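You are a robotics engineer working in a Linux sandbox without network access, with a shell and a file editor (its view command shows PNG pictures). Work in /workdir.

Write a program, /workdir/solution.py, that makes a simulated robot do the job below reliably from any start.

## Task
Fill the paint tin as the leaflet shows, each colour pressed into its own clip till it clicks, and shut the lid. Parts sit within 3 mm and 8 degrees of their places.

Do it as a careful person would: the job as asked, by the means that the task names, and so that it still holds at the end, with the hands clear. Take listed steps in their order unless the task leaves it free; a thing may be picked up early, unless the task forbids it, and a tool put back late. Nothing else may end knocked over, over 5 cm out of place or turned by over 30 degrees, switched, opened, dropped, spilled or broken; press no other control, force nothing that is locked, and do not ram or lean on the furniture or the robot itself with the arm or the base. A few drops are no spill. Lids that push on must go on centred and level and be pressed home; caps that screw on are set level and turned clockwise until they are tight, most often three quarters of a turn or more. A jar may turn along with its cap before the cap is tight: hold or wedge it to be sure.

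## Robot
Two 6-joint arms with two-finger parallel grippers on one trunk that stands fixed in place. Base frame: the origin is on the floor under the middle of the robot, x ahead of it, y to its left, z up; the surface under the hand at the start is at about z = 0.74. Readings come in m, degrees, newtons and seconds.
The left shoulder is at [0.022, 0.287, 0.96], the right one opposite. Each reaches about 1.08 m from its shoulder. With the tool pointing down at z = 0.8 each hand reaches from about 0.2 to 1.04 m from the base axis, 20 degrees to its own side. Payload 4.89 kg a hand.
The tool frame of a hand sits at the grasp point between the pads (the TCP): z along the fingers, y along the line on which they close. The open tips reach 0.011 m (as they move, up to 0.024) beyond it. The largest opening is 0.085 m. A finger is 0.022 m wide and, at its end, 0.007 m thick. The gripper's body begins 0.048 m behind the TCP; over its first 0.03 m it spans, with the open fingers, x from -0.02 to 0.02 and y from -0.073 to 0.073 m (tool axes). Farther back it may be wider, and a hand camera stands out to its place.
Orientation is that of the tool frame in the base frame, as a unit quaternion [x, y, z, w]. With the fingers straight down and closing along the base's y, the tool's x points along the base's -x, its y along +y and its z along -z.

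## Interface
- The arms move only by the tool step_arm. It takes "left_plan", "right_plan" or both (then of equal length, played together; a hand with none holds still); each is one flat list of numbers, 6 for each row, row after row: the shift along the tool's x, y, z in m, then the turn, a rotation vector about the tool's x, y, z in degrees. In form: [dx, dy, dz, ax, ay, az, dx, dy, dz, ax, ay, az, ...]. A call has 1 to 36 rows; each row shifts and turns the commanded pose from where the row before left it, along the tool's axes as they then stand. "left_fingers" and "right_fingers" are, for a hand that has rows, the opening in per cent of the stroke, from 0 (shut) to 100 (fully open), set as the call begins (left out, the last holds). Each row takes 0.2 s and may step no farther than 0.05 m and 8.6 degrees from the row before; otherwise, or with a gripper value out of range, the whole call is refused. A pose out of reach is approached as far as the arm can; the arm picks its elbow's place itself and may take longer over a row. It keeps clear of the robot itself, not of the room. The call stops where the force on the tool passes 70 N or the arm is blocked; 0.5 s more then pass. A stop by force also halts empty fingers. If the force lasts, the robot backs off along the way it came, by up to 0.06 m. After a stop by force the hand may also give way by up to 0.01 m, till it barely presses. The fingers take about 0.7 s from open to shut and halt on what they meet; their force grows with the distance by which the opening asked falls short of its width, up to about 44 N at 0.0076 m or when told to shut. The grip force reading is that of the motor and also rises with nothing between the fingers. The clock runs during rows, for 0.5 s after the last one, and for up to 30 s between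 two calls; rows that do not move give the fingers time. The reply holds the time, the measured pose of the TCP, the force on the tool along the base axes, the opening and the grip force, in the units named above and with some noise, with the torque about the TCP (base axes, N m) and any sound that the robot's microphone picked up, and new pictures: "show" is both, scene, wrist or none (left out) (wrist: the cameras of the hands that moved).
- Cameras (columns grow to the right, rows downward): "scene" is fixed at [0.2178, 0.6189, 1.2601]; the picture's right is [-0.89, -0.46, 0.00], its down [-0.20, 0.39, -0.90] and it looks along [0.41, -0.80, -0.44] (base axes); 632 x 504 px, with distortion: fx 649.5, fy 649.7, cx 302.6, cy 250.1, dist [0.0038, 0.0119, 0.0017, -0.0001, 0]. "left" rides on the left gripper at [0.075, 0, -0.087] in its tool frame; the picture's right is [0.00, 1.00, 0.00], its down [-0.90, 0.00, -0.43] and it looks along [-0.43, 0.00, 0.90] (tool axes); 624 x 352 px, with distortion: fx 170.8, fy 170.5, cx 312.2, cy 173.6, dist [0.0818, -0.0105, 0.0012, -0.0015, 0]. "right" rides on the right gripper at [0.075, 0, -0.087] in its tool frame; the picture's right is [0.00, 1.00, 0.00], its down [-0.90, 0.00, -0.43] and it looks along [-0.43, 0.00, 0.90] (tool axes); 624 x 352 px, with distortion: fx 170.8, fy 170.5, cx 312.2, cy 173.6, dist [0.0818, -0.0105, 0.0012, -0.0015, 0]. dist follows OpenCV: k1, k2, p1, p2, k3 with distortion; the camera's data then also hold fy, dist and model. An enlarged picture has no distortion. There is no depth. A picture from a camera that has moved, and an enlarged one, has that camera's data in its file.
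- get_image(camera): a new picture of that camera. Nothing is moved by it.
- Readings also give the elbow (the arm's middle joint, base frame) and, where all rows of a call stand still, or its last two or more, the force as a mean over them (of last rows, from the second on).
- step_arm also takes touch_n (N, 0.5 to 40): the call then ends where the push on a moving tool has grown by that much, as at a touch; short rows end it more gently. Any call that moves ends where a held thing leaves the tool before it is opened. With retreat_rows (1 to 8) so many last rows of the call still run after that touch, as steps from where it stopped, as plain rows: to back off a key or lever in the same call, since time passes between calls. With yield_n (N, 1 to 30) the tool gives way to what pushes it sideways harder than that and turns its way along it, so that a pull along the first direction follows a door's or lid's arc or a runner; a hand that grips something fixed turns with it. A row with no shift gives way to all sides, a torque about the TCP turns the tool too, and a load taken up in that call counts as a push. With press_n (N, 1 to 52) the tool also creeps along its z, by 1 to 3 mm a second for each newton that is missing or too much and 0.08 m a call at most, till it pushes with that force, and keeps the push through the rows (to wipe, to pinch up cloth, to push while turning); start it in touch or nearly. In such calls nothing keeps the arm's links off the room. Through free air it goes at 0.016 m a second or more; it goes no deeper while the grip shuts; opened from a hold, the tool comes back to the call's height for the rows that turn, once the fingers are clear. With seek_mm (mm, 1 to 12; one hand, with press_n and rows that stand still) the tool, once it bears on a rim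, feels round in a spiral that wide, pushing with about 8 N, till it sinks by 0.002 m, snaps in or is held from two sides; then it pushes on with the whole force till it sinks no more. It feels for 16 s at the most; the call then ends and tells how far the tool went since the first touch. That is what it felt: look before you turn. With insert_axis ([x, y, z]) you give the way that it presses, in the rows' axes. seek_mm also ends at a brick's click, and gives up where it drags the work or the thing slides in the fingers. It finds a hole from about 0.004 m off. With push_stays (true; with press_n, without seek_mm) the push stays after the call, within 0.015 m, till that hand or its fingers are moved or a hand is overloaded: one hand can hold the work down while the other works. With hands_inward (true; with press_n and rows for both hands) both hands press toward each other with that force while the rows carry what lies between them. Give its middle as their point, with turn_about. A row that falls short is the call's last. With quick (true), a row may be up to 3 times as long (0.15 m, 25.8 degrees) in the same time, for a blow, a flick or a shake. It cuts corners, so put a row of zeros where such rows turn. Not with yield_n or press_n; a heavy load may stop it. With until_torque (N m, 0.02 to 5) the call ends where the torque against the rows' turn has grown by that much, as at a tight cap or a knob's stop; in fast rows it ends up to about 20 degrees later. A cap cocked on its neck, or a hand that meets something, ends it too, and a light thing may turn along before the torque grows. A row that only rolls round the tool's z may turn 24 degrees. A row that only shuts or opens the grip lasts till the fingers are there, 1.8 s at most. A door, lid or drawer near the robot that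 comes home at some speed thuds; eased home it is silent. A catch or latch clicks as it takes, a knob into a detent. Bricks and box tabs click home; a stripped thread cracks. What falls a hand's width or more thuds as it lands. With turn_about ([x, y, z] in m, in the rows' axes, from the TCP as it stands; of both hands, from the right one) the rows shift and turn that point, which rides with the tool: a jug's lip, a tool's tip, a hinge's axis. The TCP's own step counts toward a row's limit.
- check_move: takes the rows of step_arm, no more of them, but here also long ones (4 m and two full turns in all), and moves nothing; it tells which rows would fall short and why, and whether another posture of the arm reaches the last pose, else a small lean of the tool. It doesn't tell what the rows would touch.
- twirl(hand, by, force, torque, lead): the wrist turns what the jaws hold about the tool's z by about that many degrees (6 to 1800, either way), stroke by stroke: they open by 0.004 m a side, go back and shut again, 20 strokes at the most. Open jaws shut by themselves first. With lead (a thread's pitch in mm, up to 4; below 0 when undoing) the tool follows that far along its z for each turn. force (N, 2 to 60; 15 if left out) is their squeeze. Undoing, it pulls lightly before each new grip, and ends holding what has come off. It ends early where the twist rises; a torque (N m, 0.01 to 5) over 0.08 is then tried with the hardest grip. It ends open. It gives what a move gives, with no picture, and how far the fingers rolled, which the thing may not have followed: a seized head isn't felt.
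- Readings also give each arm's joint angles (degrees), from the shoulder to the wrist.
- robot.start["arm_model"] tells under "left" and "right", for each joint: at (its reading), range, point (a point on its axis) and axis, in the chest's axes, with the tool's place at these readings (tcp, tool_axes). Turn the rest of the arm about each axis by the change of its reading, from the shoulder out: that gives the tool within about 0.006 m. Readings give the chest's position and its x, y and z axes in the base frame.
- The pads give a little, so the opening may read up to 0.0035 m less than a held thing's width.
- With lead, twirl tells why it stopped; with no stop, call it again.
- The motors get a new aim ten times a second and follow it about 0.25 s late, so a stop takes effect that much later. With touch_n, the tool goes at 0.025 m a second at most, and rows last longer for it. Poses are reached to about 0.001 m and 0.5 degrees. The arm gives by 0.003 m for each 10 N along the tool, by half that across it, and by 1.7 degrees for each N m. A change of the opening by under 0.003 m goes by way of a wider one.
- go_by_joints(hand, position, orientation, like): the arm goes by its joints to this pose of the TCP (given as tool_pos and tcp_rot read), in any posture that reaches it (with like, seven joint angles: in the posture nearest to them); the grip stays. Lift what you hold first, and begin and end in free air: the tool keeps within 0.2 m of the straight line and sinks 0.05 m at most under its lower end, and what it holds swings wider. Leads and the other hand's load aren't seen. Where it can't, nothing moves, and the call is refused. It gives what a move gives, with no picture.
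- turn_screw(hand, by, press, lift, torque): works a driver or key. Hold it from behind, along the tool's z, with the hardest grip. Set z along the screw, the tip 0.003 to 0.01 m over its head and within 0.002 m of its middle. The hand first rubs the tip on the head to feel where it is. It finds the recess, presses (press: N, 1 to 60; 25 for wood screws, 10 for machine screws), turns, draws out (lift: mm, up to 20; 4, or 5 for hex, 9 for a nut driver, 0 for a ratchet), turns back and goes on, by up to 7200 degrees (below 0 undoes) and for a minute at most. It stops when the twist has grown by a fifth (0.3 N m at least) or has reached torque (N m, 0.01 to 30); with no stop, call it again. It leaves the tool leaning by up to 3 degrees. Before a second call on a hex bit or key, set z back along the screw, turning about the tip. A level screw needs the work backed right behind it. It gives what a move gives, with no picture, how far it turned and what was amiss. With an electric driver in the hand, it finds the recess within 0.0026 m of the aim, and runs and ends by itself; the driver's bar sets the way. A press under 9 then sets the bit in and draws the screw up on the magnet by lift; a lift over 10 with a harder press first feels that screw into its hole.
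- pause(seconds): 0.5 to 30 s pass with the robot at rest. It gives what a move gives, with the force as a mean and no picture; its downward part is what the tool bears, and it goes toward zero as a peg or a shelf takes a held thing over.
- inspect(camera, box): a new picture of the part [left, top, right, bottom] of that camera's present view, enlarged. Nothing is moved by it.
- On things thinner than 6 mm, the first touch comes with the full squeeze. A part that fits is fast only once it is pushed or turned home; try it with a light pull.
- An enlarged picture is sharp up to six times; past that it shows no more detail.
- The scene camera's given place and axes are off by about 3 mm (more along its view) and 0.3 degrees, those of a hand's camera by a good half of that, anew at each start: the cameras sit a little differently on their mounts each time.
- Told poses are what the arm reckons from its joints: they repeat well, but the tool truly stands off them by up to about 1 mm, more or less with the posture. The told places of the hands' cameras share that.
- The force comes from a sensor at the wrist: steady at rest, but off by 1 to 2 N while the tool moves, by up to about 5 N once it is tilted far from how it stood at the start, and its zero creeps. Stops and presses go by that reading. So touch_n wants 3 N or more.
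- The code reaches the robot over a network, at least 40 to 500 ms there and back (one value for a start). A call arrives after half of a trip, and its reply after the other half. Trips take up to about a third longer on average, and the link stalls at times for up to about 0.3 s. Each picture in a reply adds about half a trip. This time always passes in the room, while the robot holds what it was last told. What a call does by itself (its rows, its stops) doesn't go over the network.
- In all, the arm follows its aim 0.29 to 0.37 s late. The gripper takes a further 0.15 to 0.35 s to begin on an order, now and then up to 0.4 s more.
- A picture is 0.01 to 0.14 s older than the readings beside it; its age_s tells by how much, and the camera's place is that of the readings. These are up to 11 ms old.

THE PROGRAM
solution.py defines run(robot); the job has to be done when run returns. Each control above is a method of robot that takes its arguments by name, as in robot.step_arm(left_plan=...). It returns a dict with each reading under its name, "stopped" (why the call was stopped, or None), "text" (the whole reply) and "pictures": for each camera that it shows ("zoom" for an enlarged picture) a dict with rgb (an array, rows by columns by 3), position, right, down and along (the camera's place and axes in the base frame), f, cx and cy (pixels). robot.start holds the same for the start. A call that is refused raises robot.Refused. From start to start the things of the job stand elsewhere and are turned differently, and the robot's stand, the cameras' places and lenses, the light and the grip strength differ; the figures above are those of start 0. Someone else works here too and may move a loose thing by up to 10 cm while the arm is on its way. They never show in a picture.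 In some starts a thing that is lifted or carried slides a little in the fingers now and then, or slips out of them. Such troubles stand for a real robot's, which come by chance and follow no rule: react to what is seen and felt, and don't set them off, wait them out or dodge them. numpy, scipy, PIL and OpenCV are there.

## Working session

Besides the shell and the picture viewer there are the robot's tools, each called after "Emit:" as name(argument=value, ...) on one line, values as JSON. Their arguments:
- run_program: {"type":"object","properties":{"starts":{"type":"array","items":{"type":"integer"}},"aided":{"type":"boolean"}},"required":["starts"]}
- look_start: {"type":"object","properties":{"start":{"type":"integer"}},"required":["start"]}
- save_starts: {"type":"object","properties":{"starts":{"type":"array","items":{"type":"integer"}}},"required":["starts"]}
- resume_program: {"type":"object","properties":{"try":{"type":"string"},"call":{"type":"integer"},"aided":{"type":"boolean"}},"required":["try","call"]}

Start 0 reads:
time: 0.0
left_tool_pos: [0.5417, 0.144, 1.0657]
left_tcp_rot: [-0.001, 1.0, 0.0, 0.0]
left_force: [0.0, 0.0, 0.0]
left_ft_torque: [0.0, 0.0, 0.0]
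left_opening: 0.0851
left_finger_force: 0.1
left_joint angles: [15.9, 7.3, 0.0, 93.5, 100.8, 90.0, 15.9]
left_elbow: [0.1101, 0.3991, 1.382]
right_tool_pos: [0.4835, -0.3775, 1.0055]
right_tcp_rot: [0.0, 1.0, 0.0, 0.0]
right_force: [0.0, 0.0, 0.0]
right_ft_torque: [0.0, 0.0, 0.0]
right_opening: 0.0851
right_finger_force: 0.0
right_joint angles: [-12.7, -8.8, 0.0, 118.6, 109.8, 90.0, -12.7]
right_elbow: [-0.0019, -0.3989, 1.3798]
chest position: [-0.0001, -0.0, 0.96]
chest axes: [[1.0, 0.0004, 0.0], [-0.0004, 1.0, 0.0], [0.0, 0.0, 1.0]]
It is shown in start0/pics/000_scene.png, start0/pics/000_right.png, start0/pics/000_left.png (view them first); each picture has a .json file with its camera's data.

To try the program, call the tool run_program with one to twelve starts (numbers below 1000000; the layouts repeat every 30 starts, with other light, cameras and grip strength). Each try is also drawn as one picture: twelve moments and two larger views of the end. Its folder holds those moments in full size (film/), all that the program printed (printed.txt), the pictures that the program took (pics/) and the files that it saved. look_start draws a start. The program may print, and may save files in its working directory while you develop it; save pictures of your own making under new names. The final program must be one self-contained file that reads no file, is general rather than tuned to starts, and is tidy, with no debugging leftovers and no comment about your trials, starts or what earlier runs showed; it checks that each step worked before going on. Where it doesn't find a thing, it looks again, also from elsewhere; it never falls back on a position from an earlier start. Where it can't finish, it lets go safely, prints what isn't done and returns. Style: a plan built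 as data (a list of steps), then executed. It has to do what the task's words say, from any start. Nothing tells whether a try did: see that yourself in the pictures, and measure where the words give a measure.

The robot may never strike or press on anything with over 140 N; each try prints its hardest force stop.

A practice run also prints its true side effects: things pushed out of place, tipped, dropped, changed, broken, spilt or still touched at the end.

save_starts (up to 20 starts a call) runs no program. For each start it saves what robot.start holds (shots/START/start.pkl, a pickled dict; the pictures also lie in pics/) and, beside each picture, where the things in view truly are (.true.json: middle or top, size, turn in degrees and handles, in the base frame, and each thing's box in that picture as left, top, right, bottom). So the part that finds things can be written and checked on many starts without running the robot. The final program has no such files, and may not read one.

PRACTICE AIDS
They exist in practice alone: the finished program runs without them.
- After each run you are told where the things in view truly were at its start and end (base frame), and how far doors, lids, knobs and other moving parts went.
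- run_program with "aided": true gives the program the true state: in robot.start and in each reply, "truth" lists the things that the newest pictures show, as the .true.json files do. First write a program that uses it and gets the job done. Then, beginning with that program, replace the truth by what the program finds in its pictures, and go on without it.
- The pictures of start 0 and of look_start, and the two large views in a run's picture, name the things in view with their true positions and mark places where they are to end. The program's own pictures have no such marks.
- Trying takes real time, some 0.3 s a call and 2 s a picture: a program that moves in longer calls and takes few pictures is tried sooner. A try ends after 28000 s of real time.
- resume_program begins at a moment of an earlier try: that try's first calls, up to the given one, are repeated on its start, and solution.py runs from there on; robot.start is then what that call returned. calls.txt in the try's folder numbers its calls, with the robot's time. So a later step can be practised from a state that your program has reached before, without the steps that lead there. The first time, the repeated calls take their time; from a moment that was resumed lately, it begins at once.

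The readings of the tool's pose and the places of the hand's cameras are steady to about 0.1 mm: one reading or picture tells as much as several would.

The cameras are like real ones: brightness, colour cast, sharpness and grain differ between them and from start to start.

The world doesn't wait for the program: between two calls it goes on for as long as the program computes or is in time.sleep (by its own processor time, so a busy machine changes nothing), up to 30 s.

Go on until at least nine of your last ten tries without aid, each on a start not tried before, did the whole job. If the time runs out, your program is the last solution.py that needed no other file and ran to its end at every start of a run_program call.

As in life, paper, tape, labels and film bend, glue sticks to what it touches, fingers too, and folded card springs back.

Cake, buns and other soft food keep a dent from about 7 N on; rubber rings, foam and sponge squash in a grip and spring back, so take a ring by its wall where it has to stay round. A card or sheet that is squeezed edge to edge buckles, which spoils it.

```bash
cd /workdir; ls -laR . | head -50; cat start0/pics/*.json; nproc; python3 -c "import cv2, scipy, numpy; print(cv2.__version__, scipy.__version__, numpy.__version__)"
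```

```text
.:
total 16
drwxr-xr-x  4 agent agent 4096 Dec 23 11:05 .
drwxr-xr-x 22 root  root  4096 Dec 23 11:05 ..
drwxr-xr-x  2 agent agent 4096 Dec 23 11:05 pics
drwxr-xr-x  3 agent agent 4096 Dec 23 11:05 start0

./pics:
total 8
drwxr-xr-x 2 agent agent 4096 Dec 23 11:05 .
drwxr-xr-x 4 agent agent 4096 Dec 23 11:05 ..

./start0:
total 12
drwxr-xr-x 3 agent agent 4096 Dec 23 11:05 .
drwxr-xr-x 4 agent agent 4096 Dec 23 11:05 ..
drwxr-xr-x 2 agent agent 4096 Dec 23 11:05 pics

./start0/pics:
total 1136
drwxr-xr-x 2 agent agent   4096 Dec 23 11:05 .
drwxr-xr-x 3 agent agent   4096 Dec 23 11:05 ..
-rw-r--r-- 1 agent agent    272 Jan  1  1970 000_left.json
-rw-r--r-- 1 agent agent 317392 Jan  1  1970 000_left.png
-rw-r--r-- 1 agent agent    275 Jan  1  1970 000_right.json
-rw-r--r-- 1 agent agent 355245 Jan  1  1970 000_right.png
-rw-r--r-- 1 agent agent    277 Jan  1  1970 000_scene.json
-rw-r--r-- 1 agent agent 466160 Jan  1  1970 000_scene.png
{"position": [0.4664, 0.1444, 1.1528], "right": [-0.0018, 1.0, -0.0], "down": [0.9029, 0.0016, 0.4298], "along": [0.4298, 0.0007, -0.9029], "f": 170.8, "cx": 312.2, "cy": 173.6, "fy": 170.5, "dist": [0.0818, -0.0105, 0.0012, -0.0015, 0], "model": "radial", "age_s": 0.023}{"position": [0.4083, -0.3777, 1.0929], "right": [-0.0018, 1.0, -0.0003], "down": [0.9027, 0.0018, 0.4301], "along": [0.4301, 0.0005, -0.9027], "f": 170.8, "cx": 312.2, "cy": 173.6, "fy": 170.5, "dist": [0.0818, -0.0105, 0.0012, -0.0015, 0], "model": "radial", "age_s": 0.03}{"position": [0.2178, 0.6189, 1.2601], "right": [-0.8885, -0.4589, 0.0], "down": [-0.2034, 0.3939, -0.8964], "along": [0.4113, -0.7964, -0.4433], "f": 649.5, "cx": 302.6, "cy": 250.1, "fy": 649.7, "dist": [0.0038, 0.0119, 0.0017, -0.0001, 0], "model": "radial", "age_s": 0.024}2
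4.12.0 1.16.1 2.3.5
```

View /workdir/start0/pics/000_scene.png

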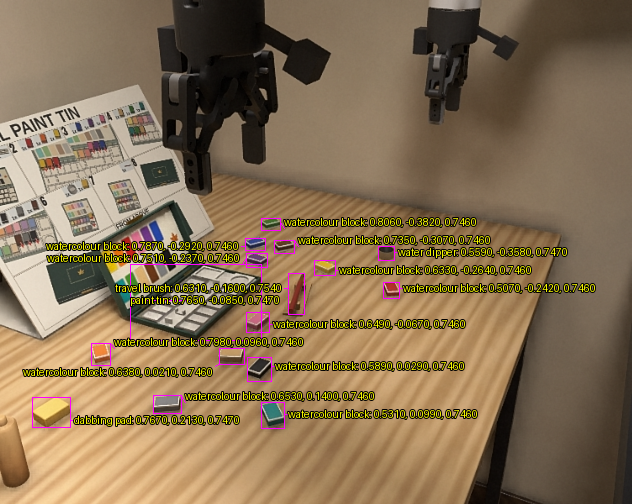

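View /workdir/start0/pics/000_right.png

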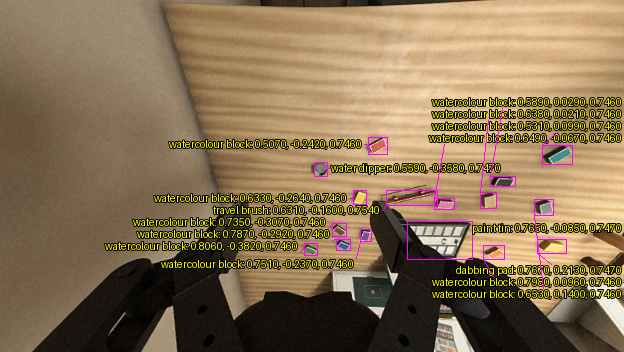

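View /workdir/start0/pics/000_left.png

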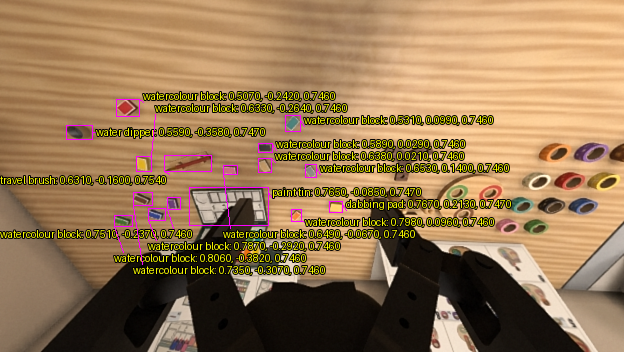

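Emit:
save_starts(starts=[0,1,2,3,4,5,6,7,8,9,10,11,12,13,14,15,16,17,18,19])

```text
shots/0: start.pkl, pics/000_scene.true.json, pics/000_right.true.json, pics/000_left.true.json
shots/1: start.pkl, pics/000_scene.true.json, pics/000_right.true.json, pics/000_left.true.json
shots/2: start.pkl, pics/000_scene.true.json, pics/000_right.true.json, pics/000_left.true.json
shots/3: start.pkl, pics/000_scene.true.json, pics/000_right.true.json, pics/000_left.true.json
shots/4: start.pkl, pics/000_scene.true.json, pics/000_right.true.json, pics/000_left.true.json
shots/5: start.pkl, pics/000_scene.true.json, pics/000_right.true.json, pics/000_left.true.json
shots/6: start.pkl, pics/000_scene.true.json, pics/000_right.true.json, pics/000_left.true.json
shots/7: start.pkl, pics/000_scene.true.json, pics/000_right.true.json, pics/000_left.true.json
shots/8: start.pkl, pics/000_scene.true.json, pics/000_right.true.json, pics/000_left.true.json
shots/9: start.pkl, pics/000_scene.true.json, pics/000_right.true.json, pics/000_left.true.json
shots/10: start.pkl, pics/000_scene.true.json, pics/000_right.true.json, pics/000_left.true.json
shots/11: start.pkl, pics/000_scene.true.json, pics/000_right.true.json, pics/000_left.true.json
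shots/12: start.pkl, pics/000_scene.true.json, pics/000_right.true.json, pics/000_left.true.json
shots/13: start.pkl, pics/000_scene.true.json, pics/000_right.true.json, pics/000_left.true.json
shots/14: start.pkl, pics/000_scene.true.json, pics/000_right.true.json, pics/000_left.true.json
shots/15: start.pkl, pics/000_scene.true.json, pics/000_right.true.json, pics/000_left.true.json
shots/16: start.pkl, pics/000_scene.true.json, pics/000_right.true.json, pics/000_left.true.json
shots/17: start.pkl, pics/000_scene.true.json, pics/000_right.true.json, pics/000_left.true.json
shots/18: start.pkl, pics/000_scene.true.json, pics/000_right.true.json, pics/000_left.true.json
shots/19: start.pkl, pics/000_scene.true.json, pics/000_right.true.json, pics/000_left.true.json
```

```bash
cd /workdir; ls -R shots/0; cat shots/0/pics/*scene*.true.json; python3 -c "
import pickle
s=pickle.load(open('shots/0/start.pkl','rb'))
for k,v in s.items():
    if k!='pictures': print(k,repr(v))
    else:
        for c,p in v.items(): print(c,{a:(b if a!='rgb' else b.shape) for a,b in p.items()})
"
```

```text
shots/0:
pics
start.pkl

shots/0/pics:
000_left.json
000_left.png
000_left.true.json
000_right.json
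000_right.png
000_right.true.json
000_scene.json
000_scene.png
000_scene.true.json
{"time_s": 0.0, "things": [{"name": "paint tin", "centre": [0.765, -0.085, 0.747], "size": [0.188, 0.116, 0.014], "yaw": -89.0, "tilt": 0, "foot_top_z": [0.74, 0.754], "box": [130, 264, 261, 340]}, {"name": "travel brush", "centre": [0.631, -0.16, 0.754], "size": [0.12, 0.009, 0.009], "yaw": -72.0, "tilt": 7, "foot_top_z": [0.749, 0.759], "box": [288, 273, 304, 314]}, {"name": "dabbing pad", "centre": [0.767, 0.213, 0.747], "size": [0.026, 0.034, 0.014], "yaw": -9.0, "tilt": 0, "foot_top_z": [0.74, 0.754], "box": [32, 397, 70, 427]}, {"name": "water dipper", "centre": [0.559, -0.358, 0.747], "size": [0.028, 0.028, 0.015], "yaw": -146.0, "tilt": 0, "foot_top_z": [0.74, 0.755], "box": [378, 246, 394, 260]}, {"name": "watercolour block", "centre": [0.633, -0.264, 0.746], "size": [0.019, 0.03, 0.012], "yaw": -106.0, "tilt": 0, "foot_top_z": [0.74, 0.752], "box": [314, 260, 335, 275]}, {"name": "watercolour block", "centre": [0.798, 0.096, 0.746], "size": [0.019, 0.03, 0.012], "yaw": 51.0, "tilt": 0, "foot_top_z": [0.74, 0.752], "box": [91, 343, 110, 365]}, {"name": "watercolour block", "centre": [0.507, -0.242, 0.746], "size": [0.019, 0.03, 0.012], "yaw": -148.0, "tilt": 0, "foot_top_z": [0.74, 0.752], "box": [383, 282, 399, 298]}, {"name": "watercolour block", "centre": [0.649, -0.067, 0.746], "size": [0.019, 0.03, 0.012], "yaw": -5.0, "tilt": 0, "foot_top_z": [0.74, 0.752], "box": [246, 312, 269, 332]}, {"name": "watercolour block", "centre": [0.751, -0.237, 0.746], "size": [0.019, 0.03, 0.012], "yaw": -95.0, "tilt": 0, "foot_top_z": [0.74, 0.752], "box": [246, 253, 267, 267]}, {"name": "watercolour block", "centre": [0.787, -0.292, 0.746], "size": [0.019, 0.03, 0.012], "yaw": -30.0, "tilt":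 0, "foot_top_z": [0.74, 0.752], "box": [245, 238, 265, 250]}, {"name": "watercolour block", "centre": [0.531, 0.099, 0.746], "size": [0.019, 0.03, 0.012], "yaw": -133.0, "tilt": 0, "foot_top_z": [0.74, 0.752], "box": [261, 402, 284, 428]}, {"name": "watercolour block", "centre": [0.806, -0.382, 0.746], "size": [0.019, 0.03, 0.012], "yaw": 149.0, "tilt": 0, "foot_top_z": [0.74, 0.752], "box": [261, 218, 280, 230]}, {"name": "watercolour block", "centre": [0.638, 0.021, 0.746], "size": [0.019, 0.03, 0.012], "yaw": -68.0, "tilt": 0, "foot_top_z": [0.74, 0.752], "box": [219, 348, 244, 364]}, {"name": "watercolour block", "centre": [0.735, -0.307, 0.746], "size": [0.019, 0.03, 0.012], "yaw": -38.0, "tilt": 0, "foot_top_z": [0.74, 0.752], "box": [274, 240, 294, 253]}, {"name": "watercolour block", "centre": [0.653, 0.14, 0.746], "size": [0.019, 0.03, 0.012], "yaw": 122.0, "tilt": 0, "foot_top_z": [0.74, 0.752], "box": [153, 395, 181, 413]}, {"name": "watercolour block", "centre": [0.589, 0.029, 0.746], "size": [0.019, 0.03, 0.012], "yaw": 179.0, "tilt": 0, "foot_top_z": [0.74, 0.752], "box": [247, 357, 271, 381]}]}stopped None
text 'time: 0.0\nleft_tool_pos: [0.5417, 0.144, 1.0657]\nleft_tcp_rot: [-0.001, 1.0, 0.0, 0.0]\nleft_force: [0.0, 0.0, 0.0]\nleft_ft_torque: [0.0, 0.0, 0.0]\nleft_opening: 0.0851\nleft_finger_force: 0.1\nleft_joint angles: [15.9, 7.3, 0.0, 93.5, 100.8, 90.0, 15.9]\nleft_elbow: [0.1101, 0.3991, 1.382]\nright_tool_pos: [0.4835, -0.3775, 1.0055]\nright_tcp_rot: [0.0, 1.0, 0.0, 0.0]\nright_force: [0.0, 0.0, 0.0]\nright_ft_torque: [0.0, 0.0, 0.0]\nright_opening: 0.0851\nright_finger_force: 0.0\nright_joint angles: [-12.7, -8.8, 0.0, 118.6, 109.8, 90.0, -12.7]\nright_elbow: [-0.0019, -0.3989, 1.3798]\nchest position: [-0.0001, -0.0, 0.96]\nchest axes: [[1.0,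 0.0004, 0.0], [-0.0004, 1.0, 0.0], [0.0, 0.0, 1.0]]'
time 0.0
left_tool_pos [0.5417, 0.144, 1.0657]
left_tcp_rot [-0.001, 1.0, 0.0, 0.0]
left_force [0.0, 0.0, 0.0]
left_ft_torque [0.0, 0.0, 0.0]
left_opening 0.0851
left_finger_force 0.1
left_joint angles [15.9, 7.3, 0.0, 93.5, 100.8, 90.0, 15.9]
left_elbow [0.1101, 0.3991, 1.382]
right_tool_pos [0.4835, -0.3775, 1.0055]
right_tcp_rot [0.0, 1.0, 0.0, 0.0]
right_force [0.0, 0.0, 0.0]
right_ft_torque [0.0, 0.0, 0.0]
right_opening 0.0851
right_finger_force 0.0
right_joint angles [-12.7, -8.8, 0.0, 118.6, 109.8, 90.0, -12.7]
right_elbow [-0.0019, -0.3989, 1.3798]
chest position [-0.0001, -0.0, 0.96]
chest axes [[1.0, 0.0004, 0.0], [-0.0004, 1.0, 0.0], [0.0, 0.0, 1.0]]
scene {'position': array([0.2178, 0.6189, 1.2601]), 'right': array([-0.8885, -0.4589,  0.    ]), 'down': array([-0.2034,  0.3939, -0.8964]), 'along': array([ 0.4113, -0.7964, -0.4433]), 'f': 649.5, 'cx': 302.6, 'cy': 250.1, 'fy': 649.7, 'dist': array([ 0.0038,  0.0119,  0.0017, -0.0001,  0.    ]), 'model': 'radial', 'age_s': 0.024, 'rgb': (504, 632, 3)}
right {'position': array([ 0.4083, -0.3777,  1.0929]), 'right': array([-1.8e-03,  1.0e+00, -3.0e-04]), 'down': array([0.9027, 0.0018, 0.4301]), 'along': array([ 4.301e-01,  5.000e-04, -9.027e-01]), 'f': 170.8, 'cx': 312.2, 'cy': 173.6, 'fy': 170.5, 'dist': array([ 0.0818, -0.0105,  0.0012, -0.0015,  0.    ]), 'model': 'radial', 'age_s': 0.03, 'rgb': (352, 624, 3)}
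left {'position': array([0.4664, 0.1444, 1.1528]), 'right': array([-0.0018,  1.    , -0.    ]), 'down': array([0.9029, 0.0016, 0.4298]), 'along': array([ 4.298e-01,  7.000e-04, -9.029e-01]), 'f': 170.8, 'cx': 312.2, 'cy': 173.6, 'fy': 170.5, 'dist': array([ 0.0818, -0.0105,  0.0012, -0.0015,  0.    ]), 'model': 'radial', 'age_s': 0.023, 'rgb': (352, 624, 3)}
arm_model {'left': {'at': [15.87, 7.31, 0.0, 93.54, 100.84, 89.99, 15.9], 'range': [[-170.0, 170.0], [-95.0, 112.0], [0.0, 0.0], [2.0, 164.0], [-66.0, 273.0], [-170.0, 170.0], [-175.0, 175.0]], 'point': [[0.06, 0.42, 0.0], [0.0223, 0.2873, 0.0], [0.0223, 0.2873, 0.0], [0.1101, 0.3985, 0.4216], [0.4804, 0.2932, 0.3478], [0.4457, 0.1711, 0.3478], [0.5419, 0.1437, 0.2478]], 'axis': [[0.0, 0.0, -1.0], [0.2734, 0.9619, 0.0], [0.0, 0.0, 0.0], [0.2734, 0.9619, 0.0], [-0.2734, -0.9619, 0.0], [0.9619, -0.2734, -0.0001], [0.0001, 0.0002, 1.0]], 'slides': [False, False, False, False, False, False, False], 'tcp': [0.5418, 0.1437, 0.1057], 'tool_axes': [[-1.0, -0.0005, 0.0001], [-0.0005, 1.0, -0.0002], [-0.0001, -0.0002, -1.0]]}, 'right': {'at': [-12.65, -8.8, 0.0, 118.56, 109.76, 90.01, -12.68], 'range': [[-170.0, 170.0], [-95.0, 112.0], [0.0, 0.0], [2.0, 164.0], [-66.0, 273.0], [-170.0, 170.0], [-175.0, 175.0]], 'point': [[0.06, -0.42, 0.0], [0.0902, -0.2854, 0.0], [0.0902, -0.2854, 0.0], [-0.0019, -0.3989, 0.42], [0.358, -0.4797, 0.2875], [0.3859, -0.3558, 0.2875], [0.4834, -0.3777, 0.1875]], 'axis': [[0.0, 0.0, 1.0], [0.219, 0.9757, 0.0], [0.0, 0.0, 0.0], [0.219, 0.9757, 0.0], [-0.219, -0.9757, 0.0], [-0.9757, 0.219, -0.0002], [0.0001, -0.0002, -1.0]], 'slides': [False, False, False, False, False, False, False], 'tcp': [0.4835, -0.3778, 0.0455], 'tool_axes': [[-1.0, -0.0004, -0.0001], [-0.0004, 1.0, -0.0002], [0.0001, -0.0002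, -1.0]]}}
```

Emit:
save_starts(starts=[20,21,22,23,24,25,26,27,28,29])

```text
shots/20: start.pkl, pics/000_scene.true.json, pics/000_right.true.json, pics/000_left.true.json
shots/21: start.pkl, pics/000_scene.true.json, pics/000_right.true.json, pics/000_left.true.json
shots/22: start.pkl, pics/000_scene.true.json, pics/000_right.true.json, pics/000_left.true.json
shots/23: start.pkl, pics/000_scene.true.json, pics/000_right.true.json, pics/000_left.true.json
shots/24: start.pkl, pics/000_scene.true.json, pics/000_right.true.json, pics/000_left.true.json
shots/25: start.pkl, pics/000_scene.true.json, pics/000_right.true.json, pics/000_left.true.json
shots/26: start.pkl, pics/000_scene.true.json, pics/000_right.true.json, pics/000_left.true.json
shots/27: start.pkl, pics/000_scene.true.json, pics/000_right.true.json, pics/000_left.true.json
shots/28: start.pkl, pics/000_scene.true.json, pics/000_right.true.json, pics/000_left.true.json
shots/29: start.pkl, pics/000_scene.true.json, pics/000_right.true.json, pics/000_left.true.json
```

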